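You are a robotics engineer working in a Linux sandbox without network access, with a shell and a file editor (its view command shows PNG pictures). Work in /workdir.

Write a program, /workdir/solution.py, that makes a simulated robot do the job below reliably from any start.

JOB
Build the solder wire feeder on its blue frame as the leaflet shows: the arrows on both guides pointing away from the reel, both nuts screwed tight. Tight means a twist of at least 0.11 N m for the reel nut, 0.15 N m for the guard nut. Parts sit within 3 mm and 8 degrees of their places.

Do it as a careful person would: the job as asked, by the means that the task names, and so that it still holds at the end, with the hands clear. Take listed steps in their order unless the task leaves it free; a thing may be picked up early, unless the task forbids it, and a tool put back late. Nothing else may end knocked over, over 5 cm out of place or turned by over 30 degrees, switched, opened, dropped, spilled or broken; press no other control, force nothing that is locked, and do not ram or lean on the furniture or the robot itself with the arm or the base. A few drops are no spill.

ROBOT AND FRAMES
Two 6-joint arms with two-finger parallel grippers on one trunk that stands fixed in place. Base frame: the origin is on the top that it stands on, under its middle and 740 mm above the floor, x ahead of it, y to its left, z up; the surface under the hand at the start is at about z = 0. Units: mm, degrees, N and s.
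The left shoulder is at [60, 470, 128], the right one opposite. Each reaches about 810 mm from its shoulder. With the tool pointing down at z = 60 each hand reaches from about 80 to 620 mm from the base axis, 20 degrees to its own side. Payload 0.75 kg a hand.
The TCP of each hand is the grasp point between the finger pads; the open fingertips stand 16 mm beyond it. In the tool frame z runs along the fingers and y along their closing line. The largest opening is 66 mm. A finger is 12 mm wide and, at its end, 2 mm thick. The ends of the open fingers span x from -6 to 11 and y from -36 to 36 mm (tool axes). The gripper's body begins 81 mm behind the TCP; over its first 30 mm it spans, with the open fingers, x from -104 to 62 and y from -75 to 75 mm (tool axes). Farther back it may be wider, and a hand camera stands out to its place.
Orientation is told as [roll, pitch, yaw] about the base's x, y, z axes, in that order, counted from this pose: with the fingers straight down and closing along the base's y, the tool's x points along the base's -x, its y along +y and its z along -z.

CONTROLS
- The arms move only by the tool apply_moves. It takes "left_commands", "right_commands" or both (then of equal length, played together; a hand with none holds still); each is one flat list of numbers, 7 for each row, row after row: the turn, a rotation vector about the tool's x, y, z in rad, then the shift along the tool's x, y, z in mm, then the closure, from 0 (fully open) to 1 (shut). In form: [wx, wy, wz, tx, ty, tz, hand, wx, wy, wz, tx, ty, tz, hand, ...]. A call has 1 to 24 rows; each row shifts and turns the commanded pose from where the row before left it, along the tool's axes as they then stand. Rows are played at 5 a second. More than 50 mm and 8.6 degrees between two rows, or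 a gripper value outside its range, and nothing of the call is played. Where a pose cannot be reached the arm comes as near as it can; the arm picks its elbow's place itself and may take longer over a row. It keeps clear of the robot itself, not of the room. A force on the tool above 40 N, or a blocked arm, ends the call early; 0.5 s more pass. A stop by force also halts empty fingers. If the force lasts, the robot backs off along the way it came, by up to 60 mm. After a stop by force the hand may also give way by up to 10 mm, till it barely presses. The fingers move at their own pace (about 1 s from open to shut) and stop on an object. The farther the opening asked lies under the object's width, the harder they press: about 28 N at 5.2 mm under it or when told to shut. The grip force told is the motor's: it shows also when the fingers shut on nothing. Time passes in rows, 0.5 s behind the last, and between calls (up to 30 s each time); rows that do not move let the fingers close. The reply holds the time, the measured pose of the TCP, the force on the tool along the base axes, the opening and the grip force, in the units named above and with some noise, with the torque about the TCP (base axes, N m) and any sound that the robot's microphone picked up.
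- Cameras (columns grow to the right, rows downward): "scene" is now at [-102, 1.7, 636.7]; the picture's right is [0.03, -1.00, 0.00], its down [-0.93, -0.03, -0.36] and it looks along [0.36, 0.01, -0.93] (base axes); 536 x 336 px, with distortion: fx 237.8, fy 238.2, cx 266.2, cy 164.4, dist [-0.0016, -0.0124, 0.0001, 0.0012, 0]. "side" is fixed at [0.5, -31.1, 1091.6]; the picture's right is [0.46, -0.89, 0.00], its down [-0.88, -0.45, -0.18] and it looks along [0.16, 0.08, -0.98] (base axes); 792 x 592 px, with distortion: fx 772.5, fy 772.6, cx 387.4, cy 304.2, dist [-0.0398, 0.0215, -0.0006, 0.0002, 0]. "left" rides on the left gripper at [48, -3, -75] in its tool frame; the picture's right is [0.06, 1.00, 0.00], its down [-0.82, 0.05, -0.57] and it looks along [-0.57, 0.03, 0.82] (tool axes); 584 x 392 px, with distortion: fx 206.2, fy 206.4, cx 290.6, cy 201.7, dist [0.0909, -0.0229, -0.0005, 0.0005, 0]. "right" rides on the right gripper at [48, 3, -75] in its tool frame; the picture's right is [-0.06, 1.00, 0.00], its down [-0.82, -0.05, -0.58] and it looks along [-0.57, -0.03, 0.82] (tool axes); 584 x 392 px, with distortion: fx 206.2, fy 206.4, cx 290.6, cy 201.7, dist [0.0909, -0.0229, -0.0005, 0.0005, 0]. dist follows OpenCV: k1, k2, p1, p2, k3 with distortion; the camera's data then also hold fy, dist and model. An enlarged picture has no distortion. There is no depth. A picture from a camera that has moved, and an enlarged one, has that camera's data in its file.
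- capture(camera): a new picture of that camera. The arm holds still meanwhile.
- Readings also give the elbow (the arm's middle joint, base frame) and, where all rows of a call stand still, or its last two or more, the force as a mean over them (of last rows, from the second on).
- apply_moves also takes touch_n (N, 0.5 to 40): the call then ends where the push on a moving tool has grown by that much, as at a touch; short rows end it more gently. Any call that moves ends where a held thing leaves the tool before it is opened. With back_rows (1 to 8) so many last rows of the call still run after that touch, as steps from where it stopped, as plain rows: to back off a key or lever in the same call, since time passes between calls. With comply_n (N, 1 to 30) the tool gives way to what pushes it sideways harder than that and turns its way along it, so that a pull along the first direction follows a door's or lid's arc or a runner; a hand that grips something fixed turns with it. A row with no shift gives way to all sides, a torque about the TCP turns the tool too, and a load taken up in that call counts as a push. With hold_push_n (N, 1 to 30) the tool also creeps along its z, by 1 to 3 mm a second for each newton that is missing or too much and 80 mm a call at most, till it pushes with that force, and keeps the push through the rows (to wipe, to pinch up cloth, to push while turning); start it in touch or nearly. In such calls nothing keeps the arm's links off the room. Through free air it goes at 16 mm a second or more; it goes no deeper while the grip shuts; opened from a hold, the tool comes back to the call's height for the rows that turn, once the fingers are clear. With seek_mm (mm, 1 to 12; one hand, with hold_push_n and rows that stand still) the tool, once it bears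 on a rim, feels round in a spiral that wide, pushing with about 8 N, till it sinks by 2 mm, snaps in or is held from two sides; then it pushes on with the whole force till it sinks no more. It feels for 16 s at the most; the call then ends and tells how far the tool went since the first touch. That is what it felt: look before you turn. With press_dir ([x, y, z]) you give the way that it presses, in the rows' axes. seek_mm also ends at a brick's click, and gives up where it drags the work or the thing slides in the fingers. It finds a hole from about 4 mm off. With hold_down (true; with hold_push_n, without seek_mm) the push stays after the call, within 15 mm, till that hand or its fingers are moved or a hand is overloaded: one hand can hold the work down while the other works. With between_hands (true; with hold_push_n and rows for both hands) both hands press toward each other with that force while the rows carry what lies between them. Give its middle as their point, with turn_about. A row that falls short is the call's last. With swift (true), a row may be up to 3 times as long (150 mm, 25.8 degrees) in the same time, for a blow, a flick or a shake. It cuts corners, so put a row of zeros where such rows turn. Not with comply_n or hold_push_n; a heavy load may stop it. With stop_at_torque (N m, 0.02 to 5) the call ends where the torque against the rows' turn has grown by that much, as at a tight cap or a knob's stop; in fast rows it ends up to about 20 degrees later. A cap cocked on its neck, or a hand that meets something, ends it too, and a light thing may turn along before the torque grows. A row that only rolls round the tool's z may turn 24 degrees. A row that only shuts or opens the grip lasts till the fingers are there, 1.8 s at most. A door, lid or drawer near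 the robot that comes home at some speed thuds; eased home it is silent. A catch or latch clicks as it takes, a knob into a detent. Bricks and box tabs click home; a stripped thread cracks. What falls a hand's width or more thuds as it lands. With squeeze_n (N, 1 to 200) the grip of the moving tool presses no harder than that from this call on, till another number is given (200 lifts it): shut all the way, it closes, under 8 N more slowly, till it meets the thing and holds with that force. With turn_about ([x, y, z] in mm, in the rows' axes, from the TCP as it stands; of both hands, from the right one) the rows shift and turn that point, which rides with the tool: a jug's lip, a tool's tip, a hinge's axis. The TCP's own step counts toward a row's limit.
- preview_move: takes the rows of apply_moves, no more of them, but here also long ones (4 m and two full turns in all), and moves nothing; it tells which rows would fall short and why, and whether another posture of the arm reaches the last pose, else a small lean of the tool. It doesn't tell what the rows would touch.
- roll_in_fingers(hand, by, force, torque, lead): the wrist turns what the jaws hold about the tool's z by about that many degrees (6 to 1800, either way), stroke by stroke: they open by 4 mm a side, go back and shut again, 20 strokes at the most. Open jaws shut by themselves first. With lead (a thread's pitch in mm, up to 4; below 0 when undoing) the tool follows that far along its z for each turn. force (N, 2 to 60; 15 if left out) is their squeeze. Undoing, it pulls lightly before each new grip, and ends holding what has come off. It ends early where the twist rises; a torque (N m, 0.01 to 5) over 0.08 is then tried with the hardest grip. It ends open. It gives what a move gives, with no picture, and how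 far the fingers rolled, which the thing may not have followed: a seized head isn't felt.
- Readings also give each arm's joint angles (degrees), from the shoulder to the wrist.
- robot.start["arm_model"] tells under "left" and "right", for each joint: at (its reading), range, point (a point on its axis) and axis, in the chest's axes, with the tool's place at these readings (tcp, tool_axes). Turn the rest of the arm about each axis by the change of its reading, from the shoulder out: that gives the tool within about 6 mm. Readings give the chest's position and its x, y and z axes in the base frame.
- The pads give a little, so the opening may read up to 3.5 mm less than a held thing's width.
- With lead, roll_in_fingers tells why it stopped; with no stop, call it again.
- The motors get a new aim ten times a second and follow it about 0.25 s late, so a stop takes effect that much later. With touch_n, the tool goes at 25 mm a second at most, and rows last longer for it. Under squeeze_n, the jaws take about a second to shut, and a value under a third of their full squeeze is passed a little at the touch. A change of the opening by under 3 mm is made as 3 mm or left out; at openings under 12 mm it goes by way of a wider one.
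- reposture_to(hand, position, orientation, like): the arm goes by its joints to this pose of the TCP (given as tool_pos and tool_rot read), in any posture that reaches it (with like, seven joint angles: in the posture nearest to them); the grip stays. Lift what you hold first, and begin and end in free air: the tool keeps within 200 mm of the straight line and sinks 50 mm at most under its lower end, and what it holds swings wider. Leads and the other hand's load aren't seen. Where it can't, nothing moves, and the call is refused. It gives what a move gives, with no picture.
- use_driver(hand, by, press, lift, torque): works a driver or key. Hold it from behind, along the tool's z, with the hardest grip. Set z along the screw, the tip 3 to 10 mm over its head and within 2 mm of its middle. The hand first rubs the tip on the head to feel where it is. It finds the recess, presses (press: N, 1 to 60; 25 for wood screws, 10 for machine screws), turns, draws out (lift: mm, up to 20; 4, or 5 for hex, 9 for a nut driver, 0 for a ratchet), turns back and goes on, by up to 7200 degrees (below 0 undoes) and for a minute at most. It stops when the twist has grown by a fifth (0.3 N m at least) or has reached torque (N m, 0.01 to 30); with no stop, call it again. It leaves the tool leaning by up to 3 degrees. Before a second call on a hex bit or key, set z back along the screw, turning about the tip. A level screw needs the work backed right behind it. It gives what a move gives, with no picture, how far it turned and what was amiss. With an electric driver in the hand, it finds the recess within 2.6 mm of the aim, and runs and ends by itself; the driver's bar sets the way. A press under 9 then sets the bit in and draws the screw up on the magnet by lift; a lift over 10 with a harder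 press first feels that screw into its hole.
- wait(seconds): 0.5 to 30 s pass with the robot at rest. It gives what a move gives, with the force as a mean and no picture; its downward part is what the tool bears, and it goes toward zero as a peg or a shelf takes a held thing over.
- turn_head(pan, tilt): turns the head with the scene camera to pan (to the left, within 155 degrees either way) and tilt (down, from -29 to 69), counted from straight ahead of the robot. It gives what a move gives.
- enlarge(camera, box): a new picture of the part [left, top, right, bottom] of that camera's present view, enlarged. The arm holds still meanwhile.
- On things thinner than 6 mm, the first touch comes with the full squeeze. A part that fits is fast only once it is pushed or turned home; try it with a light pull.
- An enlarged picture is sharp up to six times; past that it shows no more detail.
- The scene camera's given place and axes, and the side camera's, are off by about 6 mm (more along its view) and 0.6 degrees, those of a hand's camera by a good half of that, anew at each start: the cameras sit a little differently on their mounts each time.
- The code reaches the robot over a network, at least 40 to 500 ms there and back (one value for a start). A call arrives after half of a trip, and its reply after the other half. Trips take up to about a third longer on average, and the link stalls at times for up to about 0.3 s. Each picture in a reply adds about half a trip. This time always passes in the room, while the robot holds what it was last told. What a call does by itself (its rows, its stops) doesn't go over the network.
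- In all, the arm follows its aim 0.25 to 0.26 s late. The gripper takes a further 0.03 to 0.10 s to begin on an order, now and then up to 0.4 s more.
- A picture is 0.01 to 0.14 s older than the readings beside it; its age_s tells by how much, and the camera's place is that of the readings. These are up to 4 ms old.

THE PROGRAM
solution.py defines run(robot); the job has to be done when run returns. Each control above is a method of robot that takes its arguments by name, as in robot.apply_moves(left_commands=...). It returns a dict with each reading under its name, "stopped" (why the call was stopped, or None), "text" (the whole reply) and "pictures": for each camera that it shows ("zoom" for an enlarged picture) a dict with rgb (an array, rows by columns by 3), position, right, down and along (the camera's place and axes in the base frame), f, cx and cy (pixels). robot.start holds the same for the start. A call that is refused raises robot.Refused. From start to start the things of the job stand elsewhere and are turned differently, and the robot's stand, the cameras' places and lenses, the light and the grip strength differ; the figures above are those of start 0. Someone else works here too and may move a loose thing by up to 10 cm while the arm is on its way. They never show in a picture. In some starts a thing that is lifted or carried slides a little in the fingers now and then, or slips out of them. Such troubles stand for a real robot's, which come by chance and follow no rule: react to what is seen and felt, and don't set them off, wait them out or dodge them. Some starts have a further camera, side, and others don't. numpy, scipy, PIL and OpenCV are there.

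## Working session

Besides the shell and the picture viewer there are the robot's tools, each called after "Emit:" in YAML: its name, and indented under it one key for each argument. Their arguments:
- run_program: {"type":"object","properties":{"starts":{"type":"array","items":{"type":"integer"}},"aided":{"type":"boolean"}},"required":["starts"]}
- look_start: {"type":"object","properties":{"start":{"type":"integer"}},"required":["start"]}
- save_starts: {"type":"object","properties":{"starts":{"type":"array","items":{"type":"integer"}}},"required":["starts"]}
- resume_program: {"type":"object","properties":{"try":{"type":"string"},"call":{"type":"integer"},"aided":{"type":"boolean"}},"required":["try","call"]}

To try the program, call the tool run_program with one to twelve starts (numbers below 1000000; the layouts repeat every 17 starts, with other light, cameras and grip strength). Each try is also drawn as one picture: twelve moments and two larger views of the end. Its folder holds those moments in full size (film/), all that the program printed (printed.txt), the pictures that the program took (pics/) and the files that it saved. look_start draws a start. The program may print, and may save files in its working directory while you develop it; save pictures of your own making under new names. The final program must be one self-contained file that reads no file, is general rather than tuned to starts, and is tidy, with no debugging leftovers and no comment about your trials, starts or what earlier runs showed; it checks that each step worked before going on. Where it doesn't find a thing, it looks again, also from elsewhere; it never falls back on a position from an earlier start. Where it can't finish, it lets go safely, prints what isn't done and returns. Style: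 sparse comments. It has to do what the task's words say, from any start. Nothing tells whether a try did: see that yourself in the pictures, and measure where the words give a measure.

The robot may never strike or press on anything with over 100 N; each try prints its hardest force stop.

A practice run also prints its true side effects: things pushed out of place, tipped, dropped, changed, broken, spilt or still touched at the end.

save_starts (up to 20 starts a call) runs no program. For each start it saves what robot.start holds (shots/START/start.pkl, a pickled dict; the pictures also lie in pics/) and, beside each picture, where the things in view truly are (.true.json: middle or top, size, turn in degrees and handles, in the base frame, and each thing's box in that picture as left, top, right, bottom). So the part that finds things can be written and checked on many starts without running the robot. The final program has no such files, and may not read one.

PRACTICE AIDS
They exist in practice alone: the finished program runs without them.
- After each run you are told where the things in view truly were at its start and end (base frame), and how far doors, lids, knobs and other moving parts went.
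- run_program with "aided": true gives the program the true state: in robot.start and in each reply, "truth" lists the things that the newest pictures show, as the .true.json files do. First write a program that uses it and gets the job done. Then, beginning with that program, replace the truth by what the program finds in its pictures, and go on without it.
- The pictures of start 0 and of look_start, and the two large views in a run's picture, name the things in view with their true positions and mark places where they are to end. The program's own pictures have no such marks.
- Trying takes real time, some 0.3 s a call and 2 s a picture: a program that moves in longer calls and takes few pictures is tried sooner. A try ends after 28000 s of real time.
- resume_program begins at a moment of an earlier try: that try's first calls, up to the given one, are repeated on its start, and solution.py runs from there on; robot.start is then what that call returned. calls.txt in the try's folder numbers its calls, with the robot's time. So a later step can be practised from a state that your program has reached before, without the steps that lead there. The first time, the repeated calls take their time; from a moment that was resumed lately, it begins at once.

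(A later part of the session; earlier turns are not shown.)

```bash
cd /workdir; sed -n 265,290p src/h_job.py; cat src/f_arm.py
```

```text
        arm.settle(part @ clear @ shift(z=-7), 1.5, 3)
        closer = self.sight.refine(arm, kind, part, 1.5, tumbled)
        if norm(closer[:2, 3] - part[:2, 3]) > 3 + 2 * tumbled:
            raise Trouble(f"the {kind.name} is being moved")
        arm.settle(closer @ grasp.tool @ shift(z=-4), 2, 2.5)
        self.centre(arm, closer @ grasp.tool, 1.0 if kind.torque else 1.5, 1.5)
        if arm.force[2] > 12:
            arm.move(shift(z=1.5) @ arm.tool, free=False)
        self.shut(arm, kind, grasp, closer)
        self.astray = None

    def lift(self, arm):
        """Lifts a part a little, out from under the frame's plate if need be, and checks how it hangs."""
        kind, gripped = arm.load, arm.held
        X = apply(inv(self.room.frame) @ arm.tool @ gripped, kind.shape.skin)
        if X[:, 2].max() < -5:
            steps = sorted((step for r in range(0, 25, 3) for step in ring(0, 0, 0, r, 4)), key=norm)
            out = next((step for step in steps if FRAME.distance((X + step) * [1, 1, 0]) > 3), np.zeros(3))
            if out.any():
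                arm.move(shift(*self.room.frame[:3, :3] @ out + [0, 0, 2]) @ arm.tool, 6, free=False)
        arm.settle(shift(z=20) @ arm.tool, 5, 8)
        self.sight.inspect(arm, frame=False)
        if apply(arm.held @ inv(gripped), [0, 0, TIP])[2] > TIP + 4.5:
            raise Trouble(f"the {kind.name} has slid in the fingers")

    def release(self, arm):


# ---------------------------------------------------------------- arms

JOINTS = [0, 1, 3, 4, 5, 6]
OPEN = 66.0
TRAVEL_Z = 150.0
FRICTION = np.array([0.22, 0.55, 0.45, 0.08, 0.05, 0.2])


class Trouble(Exception):
    """A step did not work."""


class Slip(Trouble):
    """A part fell from the fingers."""

    def __init__(self, kind, place):
        super().__init__(f"the {kind.name} slipped out of the fingers")
        self.place = place


class Missing(Trouble):
    """A thing is nowhere to be found."""


class Chain:
    """An arm's six moving joints."""

    def __init__(self, start, hand):
        model = start["arm_model"][hand]
        chest = pose(start["chest position"], Rotation.from_matrix(np.transpose(start["chest axes"])).as_matrix())
        self.rest = np.array(model["at"])[JOINTS]
        self.limits = np.array(model["range"])[JOINTS]
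        self.points = apply(chest, model["point"])[JOINTS]
        self.axes = np.array(model["axis"])[JOINTS] @ chest[:3, :3].T
        self.axes /= norm(self.axes)[:, None]
        self.tool = chest @ pose(model["tcp"], Rotation.from_matrix(np.transpose(model["tool_axes"])).as_matrix())
        self.stretch = norm(self.points[2] - self.points[1]) + norm(self.points[4] - self.points[2])
        self.hand_length = norm(self.tool[:3, 3] - self.points[4])

    def walk(self, q):
        """The tool's pose, and each joint's point and axis."""
        T, points, axes = np.eye(4), [], []
        turns = Rotation.from_rotvec(self.axes * np.radians(q - self.rest)[:, None]).as_matrix()
        for point, axis, R in zip(self.points, self.axes, turns):
            points.append(apply(T, point))
            axes.append(T[:3, :3] @ axis)
            T = T @ pose(point - R @ point, R)
        return T @ self.tool, np.array(points), np.array(axes)

    def forward(self, q):
        return self.walk(q)[0]

    def inverse(self, goal, q):
        q = np.array(q, float)
        for _ in range(40):
            T, points, axes = self.walk(q)
            miss = np.r_[goal[:3, 3] - T[:3, 3], 3 * twist(goal @ inv(T))[3:]]
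            if np.abs(miss).max() < 1e-3:
                break
            J = np.vstack([np.radians(np.cross(axes, T[:3, 3] - points)).T, 3 * axes.T])
            step = np.linalg.solve(J.T @ J + 1e-3 * np.eye(6), J.T @ miss)
            q += step * min(1, 25 / np.abs(step).max())
        return q


class Arm:
    """One arm. Poses are true ones: the joints' offsets and the camera's mount are allowed for."""

    def __init__(self, robot, hand):
        self.robot, self.hand = robot, hand
        self.side = 1 if hand == "left" else -1
        self.chain = Chain(robot.start, hand)
        self.shoulder = self.chain.points[1]
        self.offsets = np.zeros(6)
        self.bias = np.array([0, -0.6, -0.6, 0, 0, 0])
        self.closure = 0.0
        self.calibrated = False
        self.load = self.grasp = self.held = None
        self.sureness = self.held_gap = 0.0
        self.drift = np.zeros(3)
        self.note(robot.start)
        self.aim = self.read
        self.lens = View(robot.start["pictures"][hand])
        self.given_mount = self.mount = pose((48, -3 * self.side, -75), (inv(self.read) @ self.lens.pose)[:3, :3])
        self.drift = (self.lens.pose @ inv(self.mount) - self.read)[:3, 3]

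    def note(self, reply):
        """Takes in a reply's readings; drift is by how much they lie off the places told with the pictures."""
        self.read = pose(reply[self.hand + "_tool_pos"] + self.drift) @ turn(*reply[self.hand + "_tool_rot"]) @ DOWN
        self.q = self.chain.inverse(self.read, np.array(reply[self.hand + "_joint angles"])[JOINTS])
        self.gap = reply[self.hand + "_finger_gap"]
        self.force = np.array(reply[self.hand + "_contact_force"], float)
        self.torque = reply[self.hand + "_torque"][2]
        self.stopped = reply["stopped"]

    @property
    def tool(self):
        return self.chain.forward(self.q + self.offsets)

    @property
    def rolled(self):
        return -self.side * self.q[5]

    def joints_for(self, goal, near=None):
        """Motor angles that put the tool at goal, or None if it is out of reach."""
        if near is None:
            dx, dy = goal[:2, 3] - self.shoulder[:2]
            swing = -self.side * np.degrees(np.arctan2(dy, dx))
            near = [swing, 15, 70, 0, 90, wrap(swing + self.side * yaw_of(goal @ DOWN))]
        q = self.chain.inverse(goal, near) - self.offsets
        within = np.all((q > self.chain.limits[:, 0] + 4) & (q < self.chain.limits[:, 1] - 4))
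        return q if within and norm(self.chain.forward(q + self.offsets)[:3, 3] - goal[:3, 3]) < 0.1 else None

    def raised(self, T, z=TRAVEL_Z):
        """The pose lifted to travelling height, and drawn in if the arm would be stretched there."""
        T = shift(z=max(z - T[2, 3], 0)) @ T
        wrist = apply(T, [0, 0, -self.chain.hand_length]) - self.shoulder
        over = norm(wrist[:2]) - np.sqrt((self.chain.stretch - 18) ** 2 - wrist[2] ** 2)
        return shift(*-wrist[:2] / norm(wrist[:2]) * max(over, 0)) @ T

    def path(self, q0, q1, step=45.0):
        """Motor angles along a path that is straight in height, distance and bearing from the shoulder."""
        ends = [self.chain.forward(q + self.offsets) for q in (q0, q1)]
        a, b = (complex(*(T[:2, 3] - self.shoulder[:2])) for T in ends)
        swing = np.angle(b / a)
        length = norm(np.array([abs(b) - abs(a), swing * max(abs(a), abs(b)), ends[1][2, 3] - ends[0][2, 3]]))
        change = q1 - q0
        angle = np.hypot(change[5] - change[0], norm(twist(ends[1] @ inv(ends[0]) @ turn(z=-yaw_of(ends[1] @ inv(ends[0]))))[3:]))
        out = []
        count = int(max(length / step, angle / 7.5)) + 1
        for t in np.arange(1, count + 1) / count:
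            q = q0 + t * change + self.offsets
            T = self.chain.forward(q)
            at = (abs(a) + t * (abs(b) - abs(a))) * np.exp(1j * (np.angle(a) + t * swing))
            T[:3, 3] = [self.shoulder[0] + at.real, self.shoulder[1] + at.imag, ends[0][2, 3] * (1 - t) + ends[1][2, 3] * t]
            out.append(self.chain.inverse(T, q) - self.offsets)
        return out

    def send(self, rows, **options):
        """Plays rows of turn and shift; False if the call was stopped."""
        for k in range(0, len(rows), 24):
            batch = rows[k:k + 24]
            commands = [float(x) for d in batch for x in (*np.radians(d[3:]), *d[:3], self.closure)]
            self.note(self.robot.apply_moves(**{self.hand + "_commands": commands}, **options))
            self.aim = functools.reduce(np.matmul, map(untwist, batch), self.aim)
            if self.stopped:
                LOG('STOP', self.stopped[:130], twist(inv(self.aim) @ self.read).round(1))  # dev
                self.aim = self.read
            if self.load and (self.gap < self.held_gap - 5 or "left the tool" in (self.stopped or "")):
                kind, self.load = self.load, None
                LOG('LOST', self.tool[:3, 3].round(), self.gap)  # dev
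                raise Slip(kind, self.tool[:2, 3])
            if self.stopped:
                return False
        return True

    def reposture(self, position, **options):
        """Goes by the joints to a position, the fingers straight down; this also sets the aim exactly."""
        self.note(self.robot.reposture_to(hand=self.hand, position=[float(x) for x in position], orientation=[0, 0, 0], **options))
        self.aim = self.read if self.stopped else shift(*position) @ DOWN

    def play(self, aims, **options):
        poses = [self.aim]
        for aim in aims:
            last = poses[-1]
            d = twist(inv(last) @ aim)
            count = int(max(norm(d[:3]) / 49.5, norm(d[3:]) / 8.5)) + 1
            poses += [last @ untwist(d * k / count) for k in range(1, count + 1)]
        return self.send([twist(inv(a) @ b) for a, b in zip(poses, poses[1:])], **options)

    def roll(self, angle, step=23.5, **options):
        """Turns the wrist about the tool's z; clockwise, seen from above, for angles over 0."""
        count = int(abs(angle) / step) + 1
        return self.send([np.array([0, 0, 0, 0, 0, angle / count])] * count, **options)

    def follow(self, path, free=True, **options):
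        """Runs along motor angles, each aimed past its goal by the joint's sag and friction."""
        aims, start, last = [], self.q, self.q
        command = self.chain.inverse(self.aim, self.q)
        for q in path:
            moving = np.abs(q - last) > 0.04
            command = np.where(moving, q + self.bias + FRICTION * np.sign(q - last), command)
            aims.append(self.chain.forward(command))
            last = np.where(moving, q, last)
        done = self.play(aims, **options)
        if done and free:
            self.bias += 0.7 * np.where(last != start, last - self.q, 0).clip(-1.5, 1.5)
        return done

    def move(self, goal, step=45.0, free=True, **options):
        q = self.joints_for(goal, self.q + self.offsets)
        if q is None:
            raise Trouble(f"the {self.hand} arm can't reach")
        return self.follow(self.path(self.q, q, step), free, **options)

    def miss(self, goal):
        return twist(inv(goal) @ self.tool)

    def settle(self, goal, across=1.0, up=2.0, tries=5):
        """Moves through free air until the tool is that near to goal."""
        for _ in range(tries):
            if not self.move(goal):
                raise Trouble(f"the {self.hand} arm was stopped: {self.stopped}")
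            miss = self.miss(goal)
            LOG(f"  settle {_ + 1} {miss.round(1)} F {self.force} z {self.tool[2, 3]:.1f}")  # dev
            if norm(miss[:2]) < across and abs(miss[2]) < up:
                break
        if norm(miss[:3]) > 8:
            raise Trouble(f"the {self.hand} arm does not get to its place")

    def sink(self, goal, step=6.0, press=3.0):
        """Goes down to goal in short steps, for as long as there is room; so the soft arm never presses hard."""
        slow = False
        for _ in range(24):
            height = self.tool[2, 3] - goal[2, 3]
            aim = max(height - step - 2.5 * slow, -press)
            done = self.move(shift(z=aim) @ goal, 3.2, free=False)
            gain = height - (self.tool[2, 3] - goal[2, 3])
            LOG(f"  sink {height:.1f} -> {height - gain:.1f} F {self.force}")  # dev
            if not done or aim == -press or (slow and gain < 1.5):
                break
            slow = gain < 3

    def allows(self, path):
        """Whether the robot would go along these motor angles without falling short."""
        aims = [self.aim] + [self.chain.forward(q) for q in path[::-1][::len(path) // 23 + 1][::-1]]
        steps = [twist(inv(a) @ b) for a, b in zip(aims, aims[1:])]
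        rows = [float(x) for d in steps for x in (*np.radians(d[3:]), *d[:3], self.closure)]
        reply = self.robot.preview_move(**{self.hand + "_commands": rows})
        if f"{self.hand} hand would fall short" in reply: LOG("preview", reply["text"][:400])  # dev
        return f"{self.hand} hand would fall short" not in reply

    def relax(self):
        """Aims at where the arm is, so that it stays there when nothing holds it any more."""
        self.play([self.chain.forward(self.q + self.bias)])

    def grip(self, gap, **options):
        self.closure = float(np.clip(1 - gap / OPEN, 0, 1))
        self.play([self.aim], **options)

    def sighted(self, picture):
        view = View(picture)
        view.joints = self.chain.inverse(view.pose @ inv(self.given_mount), self.q)
        step = 0.15 * (view.pose @ inv(self.given_mount) - self.read)[:3, 3]
        self.drift, self.read = self.drift + step, shift(*step) @ self.read
        view.tool = self.chain.forward(view.joints + self.offsets)
        view.pose = view.tool @ self.mount
        view.fingers = (fingers(round(self.gap)), view.tool, 1.5)
        return view

    def look(self):
        return self.sighted(self.robot.capture(camera=self.hand)["pictures"][self.hand])

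    def zoom(self, points, margin=8.0):
        """An enlarged picture of some points in the room."""
        self.lens.pose = self.tool @ self.mount
        uv = self.lens.pixels(points)
        room = margin * self.lens.f[0] / norm(np.mean(points, axis=0) - self.lens.pose[:3, 3])
        half = self.lens.size / 2 * np.clip(((np.ptp(uv, axis=0) + 2 * room) / self.lens.size).max(), 0.2, 0.98)
        middle = np.clip((uv.min(0) + uv.max(0)) / 2, half, self.lens.size - 1 - half)
        box = [int(x) for x in (*(middle - half), *(middle + half))]
        return self.sighted(self.robot.enlarge(camera=self.hand, box=box)["pictures"]["zoom"])
```

```bash
cd /workdir; cat src/d_parts.py src/e_find.py
```

```text
# ---------------------------------------------------------------- what to know of each thing

class Kind:
    """A thing to find. period: the turn after which it looks alike (0 round, 180 but for its arrow)."""

    def __init__(self, name, shape, key, period=0, patches=None, coloured=(0,), reversible=False):
        self.name, self.shape, self.key, self.period, self.reversible = name, shape, key, period, reversible
        self.body = Shape([(shape.solid(k), 1) for k in coloured])
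        self.centre = self.body.skin.mean(0)
        self.patches = patches or [shape.solid(k) for k in coloured]
        face = np.vstack(self.patches)
        low, high = face.min(0), face.max(0)
        self.middle = np.r_[(low + high)[:2] / 2, 0]
        self.size = norm(face[:, :2] - self.middle[:2]).max()
        self.blob = 0.2 * np.sqrt(np.prod((high - low)[:2])) + 2
        self.face = high[2]
        self.height = shape.points[:, 2].max()
        self.turns = [turn(z=a) for a in {0: range(0, 360, 15), 60: range(0, 360, 60)}.get(period, [0])]

    def spread(self, across, up, tilt, yaw):
        return [across, across, up, tilt, tilt, yaw if self.period else 0.01]

    def alike(self, T, near):
        """The pose that looks the same as T and is turned most nearly like near."""
        off = yaw_of(inv(T) @ near)
        return T @ turn(z={0: off, 60: off - wrap(off, 60)}.get(self.period, 0))

    def standing(self, T):
        """The pose lowered or raised till the part just touches the bench."""
        return shift(z=-apply(T, self.shape.points)[:, 2].min()) @ T

    def differs(self, T, old):
        change = twist(inv(old) @ self.alike(T, old))
        return norm(change[:2]) > 10 or abs(change[5]) > 20

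    def arrow(self, view, T):
        """How clearly a guide's arrow points along its x: 0.2 at best, below 0 if it points the other way."""
        if self.period != 180 or (view.pose - T)[:3, 3] @ T[:3, 2] < 0.3 * norm((view.pose - T)[:3, 3]):
            return 0.0
        spots = np.array([[-2.7, -2.7, 28], [-2.7, 2.7, 28], [2.7, -2.7, 28], [2.7, 2.7, 28]])
        light = np.log(view.sample(view.smooth, view.pixels(apply(T, spots))[None])[0].max(-1) + 10)
        return float(np.clip(0.5 * (light[2:].mean() - light[:2].mean()), -0.2, 0.2))

    def fitted(self, seat, entry, grasps, spare=(), torque=0.0):
        """Its seat on the frame, how far above that it meets its pin, and the grasps to fit it or only to move it."""
        self.seat, self.entry, self.torque, self.grasps = shift(*seat), entry, torque, grasps
        self.pinches = [*grasps, *spare]
        self.all_grasps = [g for g in self.pinches + self.leaning((-22, 22), 1.5, 6) if self.graspable(g)]
        return self

    def leaning(self, angles, depth, cost):
        """The grasps swung about their closing lines, with the fingertips that far beyond those."""
        return [g._replace(tool=g.tool @ shift(2.5, 0, TIP - 3) @ turn(y=angle) @ shift(-2.5, 0, depth - TIP), cost=g.cost + cost)
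                for g in self.pinches for angle in angles]

    def graspable(self, grasp):
        return fingers(round(grasp.width + 2)).distance(apply(inv(grasp.tool), self.shape.skin)) > -0.5

    def side_grasps(self):
        angles = range(-180, 180, 10)
        return [g for g in self.leaning(angles, 4, 0) + self.leaning(angles, 1, 8) if self.graspable(g)]

    def depth(self, tool):
        """How far the fingertips reach past the part's near side, the tool being there in the part's frame."""
        X = apply(inv(tool), self.shape.skin)
        return TIP - X[np.abs(X[:, 0]) < 25, 2].min()


Grasp = collections.namedtuple("Grasp", "tool width cost")


def pinch(width, x, y, tips, yaws=(0,), cost=0.0, inset=2.5):
    """Grasps with the middle of the fingertips at x, y and tips in the part's frame."""
    return [Grasp(shift(x, y, tips + TIP) @ turn(z=yaw) @ DOWN @ shift(-inset), width, cost) for yaw in yaws]


BOTH_WAYS, CROSSWISE = (0, 180), (90, 270)
GUIDE_GRASPS = pinch(30, 0, 0, 13, BOTH_WAYS), [g for y in (-11, 11) for z in (21, 3) for g in pinch(16, 0, y, z, CROSSWISE, 8)]
BASE = Kind("frame", FRAME, lambda t: t.blue(), 360)
PARTS = [
    Kind("pinch lever", LEVER, lambda t: t.tinted(76, 13, 0.4), 360, coloured=(0, 1))
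    .fitted((38, 38, 0), 19, pinch(40.5, -4, -11.25, 4.5, BOTH_WAYS, -18) + pinch(20, -4, -21.5, 4, CROSSWISE, 8),
            pinch(18, -26, 0, 4, BOTH_WAYS, 6) + pinch(18, 33, 0, 4, BOTH_WAYS, 10)),
    Kind("pinch roller", PINCH_ROLLER, lambda t: t.tinted(4, 20, 0.4), reversible=True)
    .fitted((34, 14.8, 10), 16, pinch(26, 0, 0, 5, inset=2)),
    Kind("drive roller", DRIVE_ROLLER, lambda t: t.tinted(77, 12, 0.4) * (0.6 + 0.4 * band(t.chroma, 0, 1.2, 0.2)), 60,
         reversible=True)
    .fitted((34, -11.4, 10), 15.5, pinch(26, 0, 0, 5, (0, 20, 40), inset=2)),
    Kind("inlet guide", INLET, lambda t: t.bright(), 180, [rect(-8, 8, -15, 15, 28)])
    .fitted((-8, 2, 0), 11, *GUIDE_GRASPS),
    Kind("outlet guide", OUTLET, lambda t: t.tinted(158, 25, 0.45), 180)
    .fitted((76, 1.5, 0), 11, *GUIDE_GRASPS),
    Kind("roller guard", GUARD, lambda t: np.maximum(t.tinted(45, 22, 0.2, 1.0), 0.3 * t.bright()), 360, coloured=(1,))
    .fitted((38, -45, 30), 26, pinch(18, 4, 0, 6.5, BOTH_WAYS), [g for x in (-25, 25) for g in pinch(18, x, 0, 6.5, BOTH_WAYS, 5)]),
    Kind("guard nut", GUARD_NUT, lambda t: t.tinted(82, 12, 0.5) * (0.6 + 0.4 * band(t.chroma, 1.15, 9, 0.2)), 0,
         [GUARD_NUT.solid(0)], (0, 1))
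    .fitted((34, -45, 44), 12, pinch(25.4, 0, 0, 8, inset=0), torque=0.15),
    Kind("cork brake disc", CORK, lambda t: t.tinted(59, 12, 0.3, 0.9), 0, [ring(0, 0, 11, 21)], reversible=True)
    .fitted((-66, 22, 0), 59.3, pinch(42, 0, 0, 3.5, inset=2)),
    Kind("wire reel", REEL, lambda t: t.tinted(42, 16, 0.6), 0, [REEL.solid(0)], (0, 1), reversible=True)
    .fitted((-66, 22, 11), 48.3, pinch(54, 0, 0, 22, inset=2)),
    Kind("reel nut", REEL_NUT, lambda t: t.dark(), 0, [REEL_NUT.solid(0)], (0, 1))
    .fitted((-66, 22, 47), 12.3, pinch(33.4, 0, 0, 7.5, inset=0), torque=0.11),
]


# ---------------------------------------------------------------- finding things

def band(x, low, high, soft):
    return np.clip(np.minimum(x - low, high - x) / soft + 0.5, 0, 1)


class Tones:
    """Hue, chroma and local brightness of a picture, balanced on the grey bench."""

    def __init__(self, view, hidden=None):
        self.view = view
        self.clear = np.ones(view.rgb.shape[:2], np.float32) if hidden is None else 1 - hidden.astype(np.float32)
        log = np.log(view.smooth + 10)
        light = log.mean(-1)
        tint = log - light[..., None]
        grey = (norm(tint) < 0.25) & (light > np.log(60)) & (self.clear > 0)
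        if grey.sum() < 100:
            grey[:] = True
        log = log - np.median(tint[grey], axis=0)
        red, yellow = log[..., 0] - log[..., 1], log[..., 1] - log[..., 2]
        self.hue, self.chroma = np.degrees(np.arctan2(yellow, red)), np.hypot(red, yellow)
        bench = np.median(light[grey])
        filled = np.where((self.clear > 0) & (self.chroma < 0.3) & (light > bench - 0.5), light, bench)
        self.span = int(np.clip(55 * view.f[0] / view.pose[2, 3], 10, 120))
        self.light = light - cv2.medianBlur((filled * 45).astype(np.uint8), 2 * self.span + 1) / np.float32(45)

    def tinted(self, hue, width, low, high=9):
        return band(wrap(self.hue - hue), -width, width, 8) * band(self.chroma, low, high, 0.4 * low)

    def dark(self):
        return band(self.light, -9, -0.5, 0.3) * band(self.chroma, -1, 0.3, 0.1)

    def blue(self):
        return self.tinted(-118, 22, 0.25)

    def bright(self):
        """Paler than the bench, or than the frame's plate where that lies all round."""
        plate = cv2.morphologyEx(self.blue().astype(np.float32), cv2.MORPH_CLOSE, np.ones((self.span, self.span)), borderValue=0)
        return band(self.light + 0.6 * plate, 0.12, 9, 0.16) * band(self.chroma, -1, 0.25, 0.1)


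def flatten(view, image, z, centre, half, cell):
    """The picture laid on the level plane at z: a square map with x along its columns and y along its rows."""
    steps = np.arange(-half, half + 1) * cell
    x, y = np.meshgrid(centre[0] + steps, centre[1] + steps)
    uv = view.pixels(np.stack([x, y, np.full_like(x, z)], -1))
    return view.sample(image.astype(np.float32), uv) * view.inside(uv)


def stencil(kind, T, eye, z, half, cell):
    """The outline of the coloured patches, as flatten would show it, and a rim round it."""
    inner = np.zeros((2 * half + 1,) * 2, np.uint8)
    for patch in kind.patches:
        X = apply(T, patch)
        flat = (eye + (X - eye) * ((z - eye[2]) / (X[:, 2:] - eye[2])) - apply(T, kind.middle))[:, :2] / cell + half
        cv2.fillConvexPoly(inner, cv2.convexHull((flat * 16).astype(np.int32)), 1, shift=4)
    rim = cv2.dilate(inner, np.ones((3, 3), np.uint8), iterations=int(6 / cell)) - inner
    return inner.astype(np.float32), rim.astype(np.float32)


def blobs(key, sigma):
    """The strength, row and column of each patch of about that size in a map, the strongest first."""
    response = cv2.GaussianBlur(key, (0, 0), sigma) - cv2.GaussianBlur(key, (0, 0), 2 * sigma)
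    peaks = np.argwhere((response >= cv2.dilate(response, np.ones((int(2 * sigma) + 3,) * 2))) & (response > 0.05))
    return sorted(((response[row, col], row, col) for row, col in peaks), reverse=True)


def search(kind, tones, centre, radius, others=(), allowed=lambda p: True):
    """The thing's likely poses within radius of centre and at its height, as (quality, pose), the best first."""
    view, cell = tones.view, 1.5 if kind.size < 100 else 3.0
    z, eye = centre[2] + kind.face, view.pose[:3, 3]
    half, play = int((kind.size + 12) / cell) + 6, int((0.5 * kind.size + 8) / cell)
    whole = int(radius / cell) + half + play
    clear = flatten(view, tones.clear, z, centre, whole, cell)
    key = flatten(view, kind.key(tones), z, centre, whole, cell) * clear
    peaks = [(row, col, centre[:2] + (np.array([col, row]) - whole) * cell) for _, row, col in blobs(key, kind.blob / cell)]
    matches = []
    for row, col, p in [peak for peak in peaks if norm(peak[2] - centre[:2]) < radius and allowed(peak[2])][:16]:
        window = np.s_[row - half - play:row + half + play + 1, col - half - play:col + half + play + 1]
        middle = shift(*p, centre[2])
        tries = []
        for yaw in range(0, kind.period, 6 if kind.size > 30 else 12) if kind.period > 60 else [0]:
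            T = middle @ turn(z=yaw) @ shift(*-kind.middle)
            inner, rim = (cv2.matchTemplate(key[window], m, cv2.TM_CCORR)
                          / np.maximum(cv2.matchTemplate(clear[window], m, cv2.TM_CCORR), 0.6 * m.sum())
                          for m in stencil(kind, T, eye, z, half, cell))
            _, match, _, at = cv2.minMaxLoc(inner - rim)
            tries.append((match, shift(*(np.array(at) - play) * cell) @ T))
        matches += [t for k, t in enumerate(tries) if t[0] >= max(tries[k - 1][0], tries[(k + 1) % len(tries)][0], 0.15)]

    def rated(match, T):
        T = shift(z=centre[2] - T[2, 3]) @ T
        fit = Fit(kind.shape, [view], T, kind.spread(8, 5, 1, 12), others=others, reach=(4, 2, 1))
        shown = view.inside(view.pixels(apply(fit.pose, kind.shape.skin))).mean()
        return (fit.score * (0.5 + 0.5 * shown) + 0.4 * match + kind.arrow(view, fit.pose)) * (fit.count > 20), fit.pose, match

    turns = {60: [0, 15, 30, 45], 180: [0, 180]}.get(kind.period, [0])
    found = [rated(m, T @ turn(z=yaw)) for m, T in sorted(matches, key=lambda m: -m[0])[:10] for yaw in turns]
    for steps in (ring(0, 0, 0, 16, 4) if kind.size > 45 else [], ring(0, 0, 0, 4, 6)):
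        for _, T, match in sorted(found, key=lambda f: -f[0])[:2]:
            found += [rated(match, T @ shift(*step)) for step in steps]
    return [f[:2] for f in sorted(found, key=lambda f: -f[0])]


def find_leaflet(view):
    """The pose of the leaflet's lower edge: where a wide stretch of fine print begins."""
    grey = np.log(view.smooth.mean(-1) + 10)
    lines = cv2.morphologyEx(grey, cv2.MORPH_BLACKHAT, np.ones((7, 7), np.uint8)) > 0.12
    half, cell, centre = 110, 4.0, np.array([450.0, 0.0])
    busy = flatten(view, cv2.GaussianBlur(cv2.dilate(lines.astype(np.float32), np.ones((5, 5))), (0, 0), 2), 0, centre, half, cell)
    best = (0, None)
    for yaw in range(-24, 25, 2):
        turned = cv2.warpAffine(busy, cv2.getRotationMatrix2D((half, half), yaw, 1), busy.shape)
        across = cv2.blur(turned, (1, 105))
        edge = np.roll(cv2.blur(across, (3, 1)), -1, 1) - np.roll(cv2.blur(across, (9, 1)), 5, 1)
        deep = np.roll(cv2.blur(across, (31, 1)), -15, 1)
        _, merit, _, at = cv2.minMaxLoc((edge * deep)[:, 40:-40])
        if merit > best[0]:
            best = (merit, shift(*centre) @ turn(z=yaw) @ shift((at[0] + 40 - half) * cell, (at[1] - half) * cell))
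    return best


# ---------------------------------------------------------------- parts that have tumbled

def attitudes(kind):
    """Turns some 15 degrees apart that stand for all the ways a part can lie."""
    angles = [(bearing, tilt, spin) for tilt in range(0, 91 if kind.reversible else 181, 15)
              for bearing in np.linspace(0, 360, int(24 * np.sin(np.radians(tilt))) + 1, endpoint=False)
              for spin in range(0, 360 if kind.period > 60 else kind.period + 1, 15)]
    return Rotation.from_euler("ZYZ", angles, degrees=True)


class Stain:
    """Where a part's colour shows in a picture; less so on known things of the same colour."""

    def __init__(self, kind, view, known):
        self.kind, self.view = kind, view
        tones = Tones(view, view.fingers and hidden_by(view, [view.fingers]))
        self.key = (kind.key(tones) * tones.clear).astype(np.float32)
        for shape, T, _ in known:
            covered = hidden_by(view, [(shape, T, 2.5)]) > 0
            if covered.any() and self.key[covered].mean() > 0.25:
                self.key[covered] *= 0.4
        self.small = cv2.resize(self.key, None, fx=0.25, fy=0.25, interpolation=cv2.INTER_AREA)

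    def at(self, X, blur):
        scale = self.view.f[0] / norm(self.view.pose[:3, 3] - X.mean((0, 1)))
        return self.view.sample(cv2.GaussianBlur(self.key, (0, 0), blur * scale), self.view.pixels(X))

    def overlap(self, T):
        """How much better the colour fills the part's outline than a rim round it."""
        inner = np.zeros(self.small.shape, np.uint8)
        uv = ((self.view.pixels(apply(T, self.kind.body.points)) - 1.5) * 4).astype(np.int32)
        for index, _ in self.kind.body.solids:
            cv2.fillConvexPoly(inner, cv2.convexHull(uv[index]), 1, shift=4)
        rim = cv2.dilate(inner, np.ones((7, 7), np.uint8)) - inner
        return cv2.mean(self.small, inner)[0] - cv2.mean(self.small, rim)[0]


def tumbled(kind, views, point, known, headroom):
    """The quality and pose of a part that lies any way up near point, from views from several sides."""
    stains = {view: Stain(kind, view, known) for view in views}
    steps = np.linspace(-1, 1, 31) * (kind.size + 22)
    grid = point + np.stack(np.meshgrid(steps, steps, steps), -1).reshape(31, -1, 3)
    hull, core = (np.prod([0.1 + stain.at(grid, blur) for stain in stains.values()], axis=0) for blur in (2, kind.blob))
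    core = grid.reshape(-1, 3)[(core / (1 + (norm(grid - point) / 60) ** 2)).argmax()]
    weights = hull ** 2 * (norm(grid - core) < 1.5 * kind.size)
    centre = np.average(grid.reshape(-1, 3), axis=0, weights=weights.ravel())

    def overlap(T):
        return np.mean([stain.overlap(T) for stain in stains.values()])

    def rated(T):
        for step in (4, 4, 2):
            T = max((shift(*d) @ T for d in step * np.vstack([np.zeros(3), np.eye(3), -np.eye(3)])), key=overlap)
        for reach in ((5, 2.5), (2.5, 1.2)):
            T = Fit(kind.shape, views, T, kind.spread(4, 4, 8, 8), T @ shift(*kind.centre), known, reach, lambda view: stains[view].key).pose
        own = [Fit(kind.shape, [view], T, kind.spread(1, 1, 0.7, 0.7), others=known, reach=(3, 1.5, 0.7)) for view in views]
        edges = np.mean([fit.score + 1.5 * kind.arrow(view, fit.pose) for view, fit in zip(views, own)])
        return edges + 0.4 * overlap(T) + 0.05 * min(headroom(apply(T, kind.body.skin)) + 2, 0), T

    turns = attitudes(kind)
    poses = [pose(centre, R) @ shift(*-kind.centre) for R in turns.as_matrix()]
    merits = np.array([overlap(T) for T in poses])
    fits = []
    while len(fits) < 30 and merits.max() > -1:
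        k = merits.argmax()
        apart = (turns * turns[k].inv()).magnitude() if kind.period > 60 else norm(turns.apply([0, 0, 1]) - poses[k][:3, 2])
        merits[apart < 0.4] = -1
        fits.append(rated(poses[k]))
    best = max(fits, key=lambda f: f[0])[1] @ shift(*kind.centre)
    fits += [rated(best @ turn(*angles) @ shift(*-kind.centre)) for angles in itertools.product(range(0, 360, 90), (0, 180), (0, 180))]
    return max(fits, key=lambda f: f[0])
```

```bash
cd /workdir; cat src/a_geom.py src/b_shape.py src/c_view.py src/d_models.py
```

```text
"""Builds the solder wire feeder with two arms, guided by the head and hand cameras."""
import collections
import functools
import itertools

import cv2
import numpy as np
from scipy.optimize import least_squares
from scipy.spatial import ConvexHull
from scipy.spatial.transform import Rotation


# ---------------------------------------------------------------- poses (4 x 4, mm and degrees)

def pose(p=(0, 0, 0), rot=None):
    T = np.eye(4)
    T[:3, 3] = p
    if rot is not None:
        T[:3, :3] = rot
    return T


def turn(x=0, y=0, z=0):
    return pose(rot=Rotation.from_euler("xyz", [x, y, z], degrees=True).as_matrix())


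def shift(x=0, y=0, z=0):
    return pose((x, y, z))


def apply(T, X):
    return np.asarray(X, float) @ T[:3, :3].T + T[:3, 3]


def twist(T):
    return np.r_[T[:3, 3], np.degrees(Rotation.from_matrix(T[:3, :3]).as_rotvec())]


def untwist(d):
    return pose(d[:3], Rotation.from_rotvec(np.radians(d[3:])).as_matrix())


def yaw_of(T):
    return np.degrees(np.arctan2(T[1, 0] - T[0, 1], T[0, 0] + T[1, 1]))


def tilt_of(T):
    return np.degrees(np.arccos(np.clip(T[2, 2], -1, 1)))


def upright(T, z):
    return shift(*T[:2, 3], z) @ turn(z=yaw_of(T))


def wrap(a, period=360):
    return (a + period / 2) % period - period / 2


def norm(v):
    return np.linalg.norm(v, axis=-1)


inv = np.linalg.inv
DOWN = pose(rot=np.diag([-1.0, 1.0, -1.0]))


# ---------------------------------------------------------------- shapes made of convex solids

def ring(x, y, z, r, n=24, phase=0):
    a = np.radians(phase + np.arange(n) * 360 / n)
    return np.c_[x + r * np.cos(a), y + r * np.sin(a), np.full(n, float(z))]


def lathe(x, y, profile, n=24, phase=0):
    return np.vstack([ring(x, y, z, r, n, phase) for r, z in profile])


def rect(x0, x1, y0, y1, z, corner=0.0):
    if not corner:
        return np.array([[x0, y0, z], [x1, y0, z], [x1, y1, z], [x0, y1, z]], float)
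    centres = [(x1 - corner, y1 - corner), (x0 + corner, y1 - corner), (x0 + corner, y0 + corner), (x1 - corner, y0 + corner)]
    return np.vstack([ring(x, y, z, corner, 8, 90 * k)[:3] for k, (x, y) in enumerate(centres)])


def block(x0, x1, y0, y1, z0, z1, bevel=0.0, corner=0.0):
    if not bevel:
        return np.vstack([rect(x0, x1, y0, y1, z, corner) for z in (z0, z1)])
    inner = [rect(x0 + bevel, x1 - bevel, y0 + bevel, y1 - bevel, z, corner / 2) for z in (z0, z1)]
    return np.vstack(inner + [rect(x0, x1, y0, y1, z, corner) for z in (z0 + bevel, z1 - bevel)])


def rod(x0, x1, y, z, r0, r1):
    return lathe(-z, y, [(r0, x0), (r1, x1)], 12)[:, [2, 1, 0]] * [1, 1, -1]


class Shape:
    """Solids give outlines and hide things; marks are closed lines on them, bores lie just under a top.

    Each comes with a weight that tells how well its edges show in a picture.
    """

    def __init__(self, solids, marks=(), bores=()):
        self.first_bore = sum(len(v) for v, _ in [*solids, *marks])
        marks = [*marks, *bores]
        groups = [v for v, _ in solids] + [v for v, _ in marks]
        ends = np.cumsum([len(v) for v in groups])
        index = [np.arange(e - len(v), e) for e, v in zip(ends, groups)]
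        self.points = np.vstack(groups)
        self.solids = [(i, w) for i, (_, w) in zip(index, solids)]
        self.marks = [(i, w) for i, (_, w) in zip(index[len(solids):], marks)]
        self.planes = [np.unique(ConvexHull(v).equations.round(4), axis=0) for v, _ in solids]
        self.balls = [(v.mean(0), norm(v - v.mean(0)).max()) for v, _ in solids]

    def solid(self, k):
        return self.points[self.solids[k][0]]

    def skin(self):
        """Points along the edges between each solid's corners, some 6 mm apart."""
        points = []
        for k in range(len(self.solids)):
            corners = self.solid(k)
            pairs = corners[ConvexHull(corners).simplices[:, [0, 1, 1, 2, 2, 0]].reshape(-1, 2)]
            points += [np.linspace(a, b, int(norm(a - b) / 6) + 2) for a, b in pairs]
        points = np.vstack(points)
        return points[np.unique(np.round(points / 4), axis=0, return_index=True)[1]]

    def distance(self, X):
        """How near the nearest of the points X comes, at least."""
        return min((X @ planes[:, :3].T + planes[:, 3]).max(1).min() for planes in self.planes) if len(X) else np.inf

    def hides(self, eye, X, margin=-0.05, skip=None):
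        """Which of the points X are out of sight from eye (both in the shape's own frame)."""
        hidden = np.zeros(len(X), bool)
        ray = X - eye
        unit = ray / norm(ray)[:, None]
        for k, (planes, (centre, radius)) in enumerate(zip(self.planes, self.balls)):
            near = ~hidden & (norm(np.cross(unit, centre - eye)) < radius + 2 * abs(margin))
            if skip is not None:
                near &= skip != k
            if not near.any():
                continue
            height = planes[:, :3] @ eye + planes[:, 3] - margin
            rate = ray[near] @ planes[:, :3].T
            t = -height / np.where(np.abs(rate) < 1e-9, 1e-9, rate)
            enter = np.where(rate < 0, t, 0).max(1)
            leave = np.where(rate >= 0, t, 1).min(1)
            hidden[np.flatnonzero(near)[enter < leave]] = True
        return hidden

    def edges(self, view, T):
        """Vertex pairs of the outlines and marks, with their weights and solids (-1 for marks)."""
        cam = apply(inv(view.pose) @ T, self.points)
        out = []
        for k, (index, weight) in enumerate(self.solids):
            if weight and cam[index, 2].min() > 3:
                flat = (cam[index, :2] / cam[index, 2:]).astype(np.float32)
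                loop = index[cv2.convexHull(flat, returnPoints=False).ravel()]
                out.append(np.c_[loop, np.roll(loop, -1), np.tile([weight, k], (len(loop), 1))])
        for index, weight in self.marks:
            if cam[index, 2].min() > 3:
                out.append(np.c_[index, np.roll(index, -1), np.tile([weight, -1], (len(index), 1))])
        return np.vstack(out) if out else np.zeros((0, 4))


# ---------------------------------------------------------------- pictures and edge fitting

class View:
    """A picture with its lens, and its camera's pose as the robot reads it."""

    def __init__(self, picture):
        self.rgb = np.asarray(picture["rgb"], np.float32)
        self.smooth = cv2.GaussianBlur(self.rgb, (0, 0), 0.7)
        axes = np.array([picture["right"], picture["down"], picture["along"]], float).T
        self.pose = pose(picture["position"], Rotation.from_matrix(axes).as_matrix())
        self.f = np.array([picture["f"], picture.get("fy", picture["f"])], float)
        self.centre = np.array([picture["cx"], picture["cy"]], float)
        self.dist = np.array(picture.get("dist", np.zeros(5)), float)
        self.size = np.array(self.rgb.shape[1::-1])
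        self.fingers = self.tool = self.joints = None

    def pixels(self, X):
        cam = apply(inv(self.pose), X)
        x, y = np.moveaxis(np.clip(cam[..., :2] / np.maximum(cam[..., 2:], 1e-3), -1.75, 1.75), -1, 0)
        k1, k2, p1, p2, k3 = self.dist
        r2 = x * x + y * y
        held = np.minimum(r2, 3.0)
        gain = 1 + held * (k1 + held * (k2 + held * k3))
        bent = [x * gain + 2 * p1 * x * y + p2 * (r2 + 2 * x * x), y * gain + p1 * (r2 + 2 * y * y) + 2 * p2 * x * y]
        return np.stack(bent, -1) * self.f + self.centre

    def rays(self, uv):
        lens = np.array([[self.f[0], 0, self.centre[0]], [0, self.f[1], self.centre[1]], [0, 0, 1]])
        flat = cv2.undistortPoints(np.array(uv, float).reshape(-1, 1, 2), lens, self.dist).reshape(-1, 2)
        return np.c_[flat, np.ones(len(flat))] @ self.pose[:3, :3].T

    def on_plane(self, uv, z, T=np.eye(4)):
        """Where pixels meet the plane at height z of the frame T, in that frame."""
        eye, rays = apply(inv(T), self.pose[:3, 3]), self.rays(uv) @ T[:3, :3]
        return eye + rays * ((z - eye[2]) / np.minimum(rays[:, 2], -1e-3))[:, None]

    def inside(self, uv, margin=0):
        return np.all((uv >= margin) & (uv <= self.size - 1 - margin), axis=-1)

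    def sample(self, image, uv):
        uv = uv.astype(np.float32)
        return cv2.remap(image, uv[..., 0], uv[..., 1], cv2.INTER_LINEAR, borderMode=cv2.BORDER_REPLICATE)


class Trace:
    """Points on a shape's visible edges in one view, and the picture's edges across each of them."""

    def __init__(self, shape, T, view, others=(), spacing=4.0):
        self.view = view
        edges = shape.edges(view, T)
        i, j = edges[:, 0].astype(int), edges[:, 1].astype(int)
        world = apply(T, shape.points)
        depth = apply(inv(view.pose), world)[:, 2]
        span = norm(world[i] - world[j]) * view.f[0] / np.minimum(depth[i], depth[j]).clip(40)
        span = np.where(span < 30, norm(view.pixels(world[i]) - view.pixels(world[j])), span)
        total = np.r_[0, np.cumsum(span)]
        at = np.arange(spacing / 2, total[-1], spacing)
        e = np.searchsorted(total, at, side="right") - 1
        t = (at - total[e]) / span[e]
        X = world[i[e]] * (1 - t[:, None]) + world[j[e]] * t[:, None]
        keep = view.inside(view.pixels(X), 3)
        eye = view.pose[:3, 3]
        raised = apply(inv(T), X) + np.outer(i[e] >= shape.first_bore, [0, 0, 1.5])
        keep[keep] = ~shape.hides(apply(inv(T), eye), raised[keep], skip=edges[e[keep], 3])
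        for other, To, margin in others:
            keep[keep] = ~other.hides(apply(inv(To), eye), apply(inv(To), X[keep]), margin)
        e, X = e[keep], X[keep]
        self.i, self.j, self.t = i[e], j[e], t[keep]
        self.weight, self.solid = edges[e, 2], edges[e, 3].astype(int)
        self.local = apply(inv(T), X)
        self.uv = view.pixels(X)
        way = world[self.j] - world[self.i]
        along = view.pixels(X + 0.1 * way / norm(way)[:, None]) - self.uv
        self.along = along / norm(along)[:, None].clip(1e-9)
        self.normal = self.along[:, ::-1] * [1, -1]
        self.px_per_mm = view.f[0] / norm(X - eye)

    def search(self, reach, key=None):
        """Offsets and strengths of the edges within reach pixels; key is the thing's colour map."""
        steps = np.arange(-int(reach) - 3, int(reach) + 4, dtype=float)
        line = self.uv[:, None] + self.normal[:, None] * steps[:, None]
        strips = [self.view.sample(self.view.smooth, line + self.along[:, None] * d) for d in (-1.5, 0, 1.5)]
        colour = np.mean(strips, axis=0)
        slope = norm(colour[:, 2:] - colour[:, :-2])
        left, mid, right = slope[:, :-2], slope[:, 1:-1], slope[:, 2:]
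        peak = (mid >= left) & (mid > right) & self.view.inside(line[:, 2:-2], 1)
        self.offsets = steps[2:-2] + 0.5 * (left - right) / np.minimum(left - 2 * mid + right, -1e-6) * peak
        contrast = mid / (12 + 0.12 * colour[:, 2:-2].max(-1))
        self.strength = peak * contrast ** 2 / (1 + contrast ** 2)
        if key is not None:
            inner = self.view.sample(key, line)
            drop = (inner[:, :-4] - inner[:, 4:]).clip(0, 1)
            self.strength *= np.where(self.solid[:, None] >= 0, 0.3 + 0.7 * np.sqrt(drop), 1)

    def match(self, T, sigma):
        """Distance of each point to its likeliest edge (px) and how well that edge fits, from 0 to 1."""
        moved = ((self.view.pixels(apply(T, self.local)) - self.uv) * self.normal).sum(1)
        gap = self.offsets - moved[:, None]
        merit = self.strength * np.exp(-0.5 * (gap / np.reshape(sigma, (-1, 1))) ** 2)
        best = merit.argmax(1)
        rows = np.arange(len(best))
        return gap[rows, best], merit[rows, best]

    def jacobian(self, T, axes):
        """Pixels across the edge for each mm and degree that the thing moves along and about axes."""
        X = apply(T, self.local)
        here = self.view.pixels(X)
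        grad = np.stack([((self.view.pixels(X + 0.01 * a) - here) * self.normal).sum(1) * 100 for a in axes[:3, :3].T], 1)
        return np.c_[grad, np.radians(np.cross(apply(inv(axes), X), grad))]


class Fit:
    """Moves a shape from the pose prior until its edges lie on those of the pictures.

    spread is the prior's uncertainty (3 x mm, 3 x degrees) along and about axes. score tells how well the
    edges fit, from 0 to 1, and weakest the same for those that fix its x or its y.
    """

    def __init__(self, shape, views, prior, spread, axes=None, others=(), reach=(3, 1.2, 0.5), key=None, start=None):
        axes = prior if axes is None else axes
        stiffness = np.diag(1 / np.square(np.asarray(spread, float)))
        T = prior if start is None else start
        self.pose, self.score, self.weakest, self.count, self.spread = T, 0.0, 0.0, 0, np.asarray(spread, float)
        for mm in reach:
            traces = [t for t in (Trace(shape, T, v, others) for v in views) if len(t.uv) > 3]
            if not traces:
                return
            for t in traces:
                t.reach = float(np.clip(mm * np.median(t.px_per_mm), 2.0, 40))
                t.search(t.reach * 1.5, key(t.view) if key else None)
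            for narrow in (0.8, 0.6, 0.45, 0.35, 0.35):
                H = stiffness.copy()
                g = -stiffness @ twist(inv(axes) @ T @ inv(prior) @ axes)
                for t in traces:
                    gap, merit = t.match(T, max(t.reach * narrow, 0.8))
                    J = t.jacobian(T, axes)
                    w = 0.25 * merit * t.weight / (0.3 ** 2 + (0.12 * t.px_per_mm) ** 2 + (0.1 * t.reach) ** 2)
                    H += J.T @ (J * w[:, None])
                    g += J.T @ (w * gap)
                T = axes @ untwist(np.linalg.solve(H, g)) @ inv(axes) @ T
        merit = np.concatenate([t.match(T, np.hypot(0.7, 0.2 * t.px_per_mm))[1] for t in traces])
        weight = np.concatenate([t.weight for t in traces])
        self.pose, self.traces, self.count = T, traces, len(weight)
        self.score = float(merit @ weight / weight.sum())
        telling = np.vstack([t.jacobian(T, T)[:, :2] / t.px_per_mm[:, None] for t in traces]) ** 2 * weight[:, None]
        self.weakest = float((merit @ telling / (telling.sum(0) + 5)).min())
        self.spread = np.sqrt(np.diag(inv(H)))


def best_of(fits):
    return max(fits, key=lambda fit: fit.score)


def hidden_by(view, others):
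    """Which pixels of a picture the given shapes cover."""
    width, height = view.size
    uv = np.stack(np.meshgrid(np.arange(1.5, width, 4), np.arange(1.5, height, 4)), -1)
    eye = view.pose[:3, 3]
    X = eye + 600 * view.rays(uv)
    hidden = np.any([shape.hides(apply(inv(T), eye), apply(inv(T), X), margin) for shape, T, margin in others], axis=0)
    return cv2.resize(hidden.reshape(uv.shape[:2]).astype(np.uint8), (int(width), int(height)), interpolation=cv2.INTER_NEAREST)


# ---------------------------------------------------------------- the frame and its parts

PLATE_Z = 31.7


def pin(x, y, z0, z1, r, chamfer, rise):
    return lathe(x, y, [(r, z0), (r, z1 - rise), (r - chamfer, z1)])


def puck(r, z0, z1, bevel):
    return lathe(0, 0, [(r - bevel, z0), (r, z0 + bevel), (r, z1 - bevel), (r - bevel, z1)], 32)


def frame_shape():
    solids = [block(-102, 102, -58, 58, -5, 0, 1.5), pin(34, -11.4, 0, 10, 11, 0.7, 0.7),
              pin(34, -45, 0, 30, 7, 0.7, 0.7), pin(64, -45, 0, 30, 7, 0.7, 0.7), pin(-66, 22, 0, 45.7, 5, 0.8, 1.2),
              lathe(34, -11.4, [(4.62, 10), (4.62, 23), (3.04, 25.5)], 6)]
    marks = [(ring(34, -11.4, 25.5, 3.04, 6), 0.5)]
    pins = [(x, y, 0, 11, 2.5, 0.95, 1.4) for x, y in ((76, -7), (76, 10), (-8, -7), (-8, 11))]
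    pins += [(74, 38, 0, 16, 3, 1.15, 1.7), (-4, 38, 0, 19, 4, 1.15, 1.7), (64, -45, 30, 43, 3, 1.15, 1.7),
             (34, -45, 30, 56, 3, 1, 1), (-66, 22, 45.7, 59.3, 4, 1, 1)]
    for x, y, z0, z1, r, chamfer, rise in pins:
        solids.append(pin(x, y, z0, z1, r, chamfer, rise))
        marks += [(ring(x, y, z1, r - chamfer), 0.5), (ring(x, y, z1 - rise, r + 0.02), 0.4)]
    for x, y in itertools.product((-92, 92), (-48, 48)):
        marks += [(ring(x, y, 0.7, 3.1), 1), (ring(x, y, 1.1, 1.4), 0.5)]
    return Shape([(s, 1) for s in solids], marks)


def underside(*holes):
    return [(ring(x, y, -0.02, r), 2) for x, y, r in holes]


def guide_shape(*fittings):
    arrow = np.array([[-4, -5, 28.02], [5, 0, 28.02], [-4, 5, 28.02]])
    return Shape([(block(-8, 8, -15, 15, 0, 28, 0.8, 2.6), 1), *fittings],
                 [(arrow, 2), (rect(-8, 8, -15, 15, 27.2, 2.6), 0.5), *underside((0, -8.8, 3), (0, 8.8, 3))])


def nut_shape(r, z0, z1, collar, bore):
    return Shape([(puck(r, z0, z1, 0.1), 1), (lathe(0, 0, [(collar, 0), (collar, z0)]), 1)],
                 [(ring(0, 0, z1, r - 0.1, 32), 0.5), (ring(0, 0, z0 - 0.02, r - 0.4, 32), 0.5), *underside((0, 0, bore))],
                 [(ring(0, 0, z1 - 0.45, bore), 1)])


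FRAME = frame_shape()
POSTS = Shape([(FRAME.solid(k), 0) for k in range(1, len(FRAME.solids))])
SLAB = Shape([(block(-102, 102, -58, 58, -16, 0), 0)])
LEVER = Shape([(block(-52, 52, -9, 9, 0, 11.3, 1, 2), 1), (block(-14, 6, -31.5, -8, 0, 10, 1, 2), 1),
               (pin(-4, -23.2, 10, 26, 3.45, 1.1, 1.8), 1), (apply(turn(z=90), rod(9, 17, -17, 6, 2.5, 2.5)), 0.3)],
              [(ring(-4, -23.2, 26, 2.35), 0.5), (rect(-52, 52, -9, 9, 10.3, 2), 0.5), *underside((-42, 0, 4.5), (36, 0, 3.6))],
              [(ring(-42, 0, 10.1, 4.25), 2), (ring(36, 0, 10.1, 3.4), 2)])
PINCH_ROLLER = Shape([(puck(13, 0, 16, 1), 1)],
                     [(ring(0, 0, 16, 7.5), 1), (ring(0, 0, 16, 4.75), 0.5), (ring(0, 0, 15, 13, 32), 0.3)],
                     [(ring(0, 0, 15, 3.75), 1)])
DRIVE_ROLLER = Shape([(puck(12.55, 0, 16, 0.08), 0.4)],
                     [(ring(0, 0, 16, 6.25, 6), 1), (ring(0, 0, 16, 12.47, 32), 0.7),
                      (ring(0, 0, 8.75, 12.85, 32), 1), (ring(0, 0, 7.25, 13.05, 32), 1)],
                     [(ring(0, 0, 14.8, 4.87, 6), 1)])
INLET = guide_shape((rod(8, 18, 0, 18, 1.8, 0.9), 0.3), (rod(-10, -8, 0, 18, 4.8, 4.8), 0.5))
OUTLET = guide_shape((rod(-17.5, -8, 0, 18, 0.7, 1.2), 0.3), (rod(8, 14, 0, 18, 5, 5), 0.5),
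                     (rod(14, 24, 0, 18, 2.5, 2.5), 0.5))
GUARD = Shape([(block(-38, 38, -9, 9, 0, 14, 0.9, 2), 1), (block(-38, 38, 9, 76, 0, 3), 1)],
              [(ring(-4, 0, 14, 4.25), 0.5), (ring(26, 0, 14, 4.25), 0.5), (rect(-38, 38, -9, 9, 13.1, 2), 0.5)],
              [(ring(-4, 0, 13, 3.35), 2), (ring(26, 0, 13, 3.35), 2)])
CORK = Shape([(puck(21, 0, 11, 1.3), 0.7)], [(ring(0, 0, 9.7, 21, 32), 1), (ring(0, 0, 1.3, 21, 32), 1)],
             [(ring(0, 0, 9.5, 5.3), 1)])
REEL = Shape([(puck(27, 32.6, 36, 0.65), 1), (puck(27, 0, 3.4, 0.65), 1), (lathe(0, 0, [(23.7, 3.4), (23.7, 32.6)], 32), 1)],
             [(ring(0, 0, 36, 6.6), 0.5)], [(ring(0, 0, 34.7, 5.3), 1)])
GUARD_NUT = nut_shape(12.6, 7, 19, 7.1, 3.35)
REEL_NUT = nut_shape(16.7, 6, 20, 10, 4.45)


# ---------------------------------------------------------------- the gripper, in its tool frame

TIP = 16.0


def finger_pair(points, gap):
    return [(np.asarray(points, float) + [0, gap / 2, 0]) * [1, side, 1] for side in (-1, 1)]


@functools.lru_cache(None)
def fingers(gap):
    sections = [rect(-2.5, 8.5, 0, 2, TIP), rect(-27, 26, 3, 24, -45), rect(-22, 22, 3, 24, -72)]
    return Shape([(f, 0) for f in finger_pair(np.vstack(sections), gap)])


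def finger_outline(gap):
    lines = [[(11.63, 11.29, -4), (8.38, 1.41, 15.02)], [(6.5, 0.26, 16.97), (-0.58, 0.05, 16.2)],
             [(-3.03, 0.27, 13.52), (-15.33, 3.74, -20)]]
    return Shape([], [(f, 1) for line in lines for f in finger_pair(line, gap)])


WRIST = Shape([(block(-36, 36, -78, 78, -115, -75), 0), (block(-106, 0, -28, 28, -150, -81), 0),
               (block(0, 70, -18, 18, -105, -62), 0), (block(-50, 50, -50, 50, -250, -110), 0)])
MAST = Shape([(lathe(0, 0, [(52, 0), (52, 40), (35, 90)], 12), 0), (np.vstack([ring(0, 0, 60, 22, 8), ring(-100, 0, 620, 22, 8)]), 0)])
LEAFLET = Shape([(np.vstack([rect(0, 10, -215, 215, 0), rect(140, 200, -215, 215, 270)]), 0)])
```

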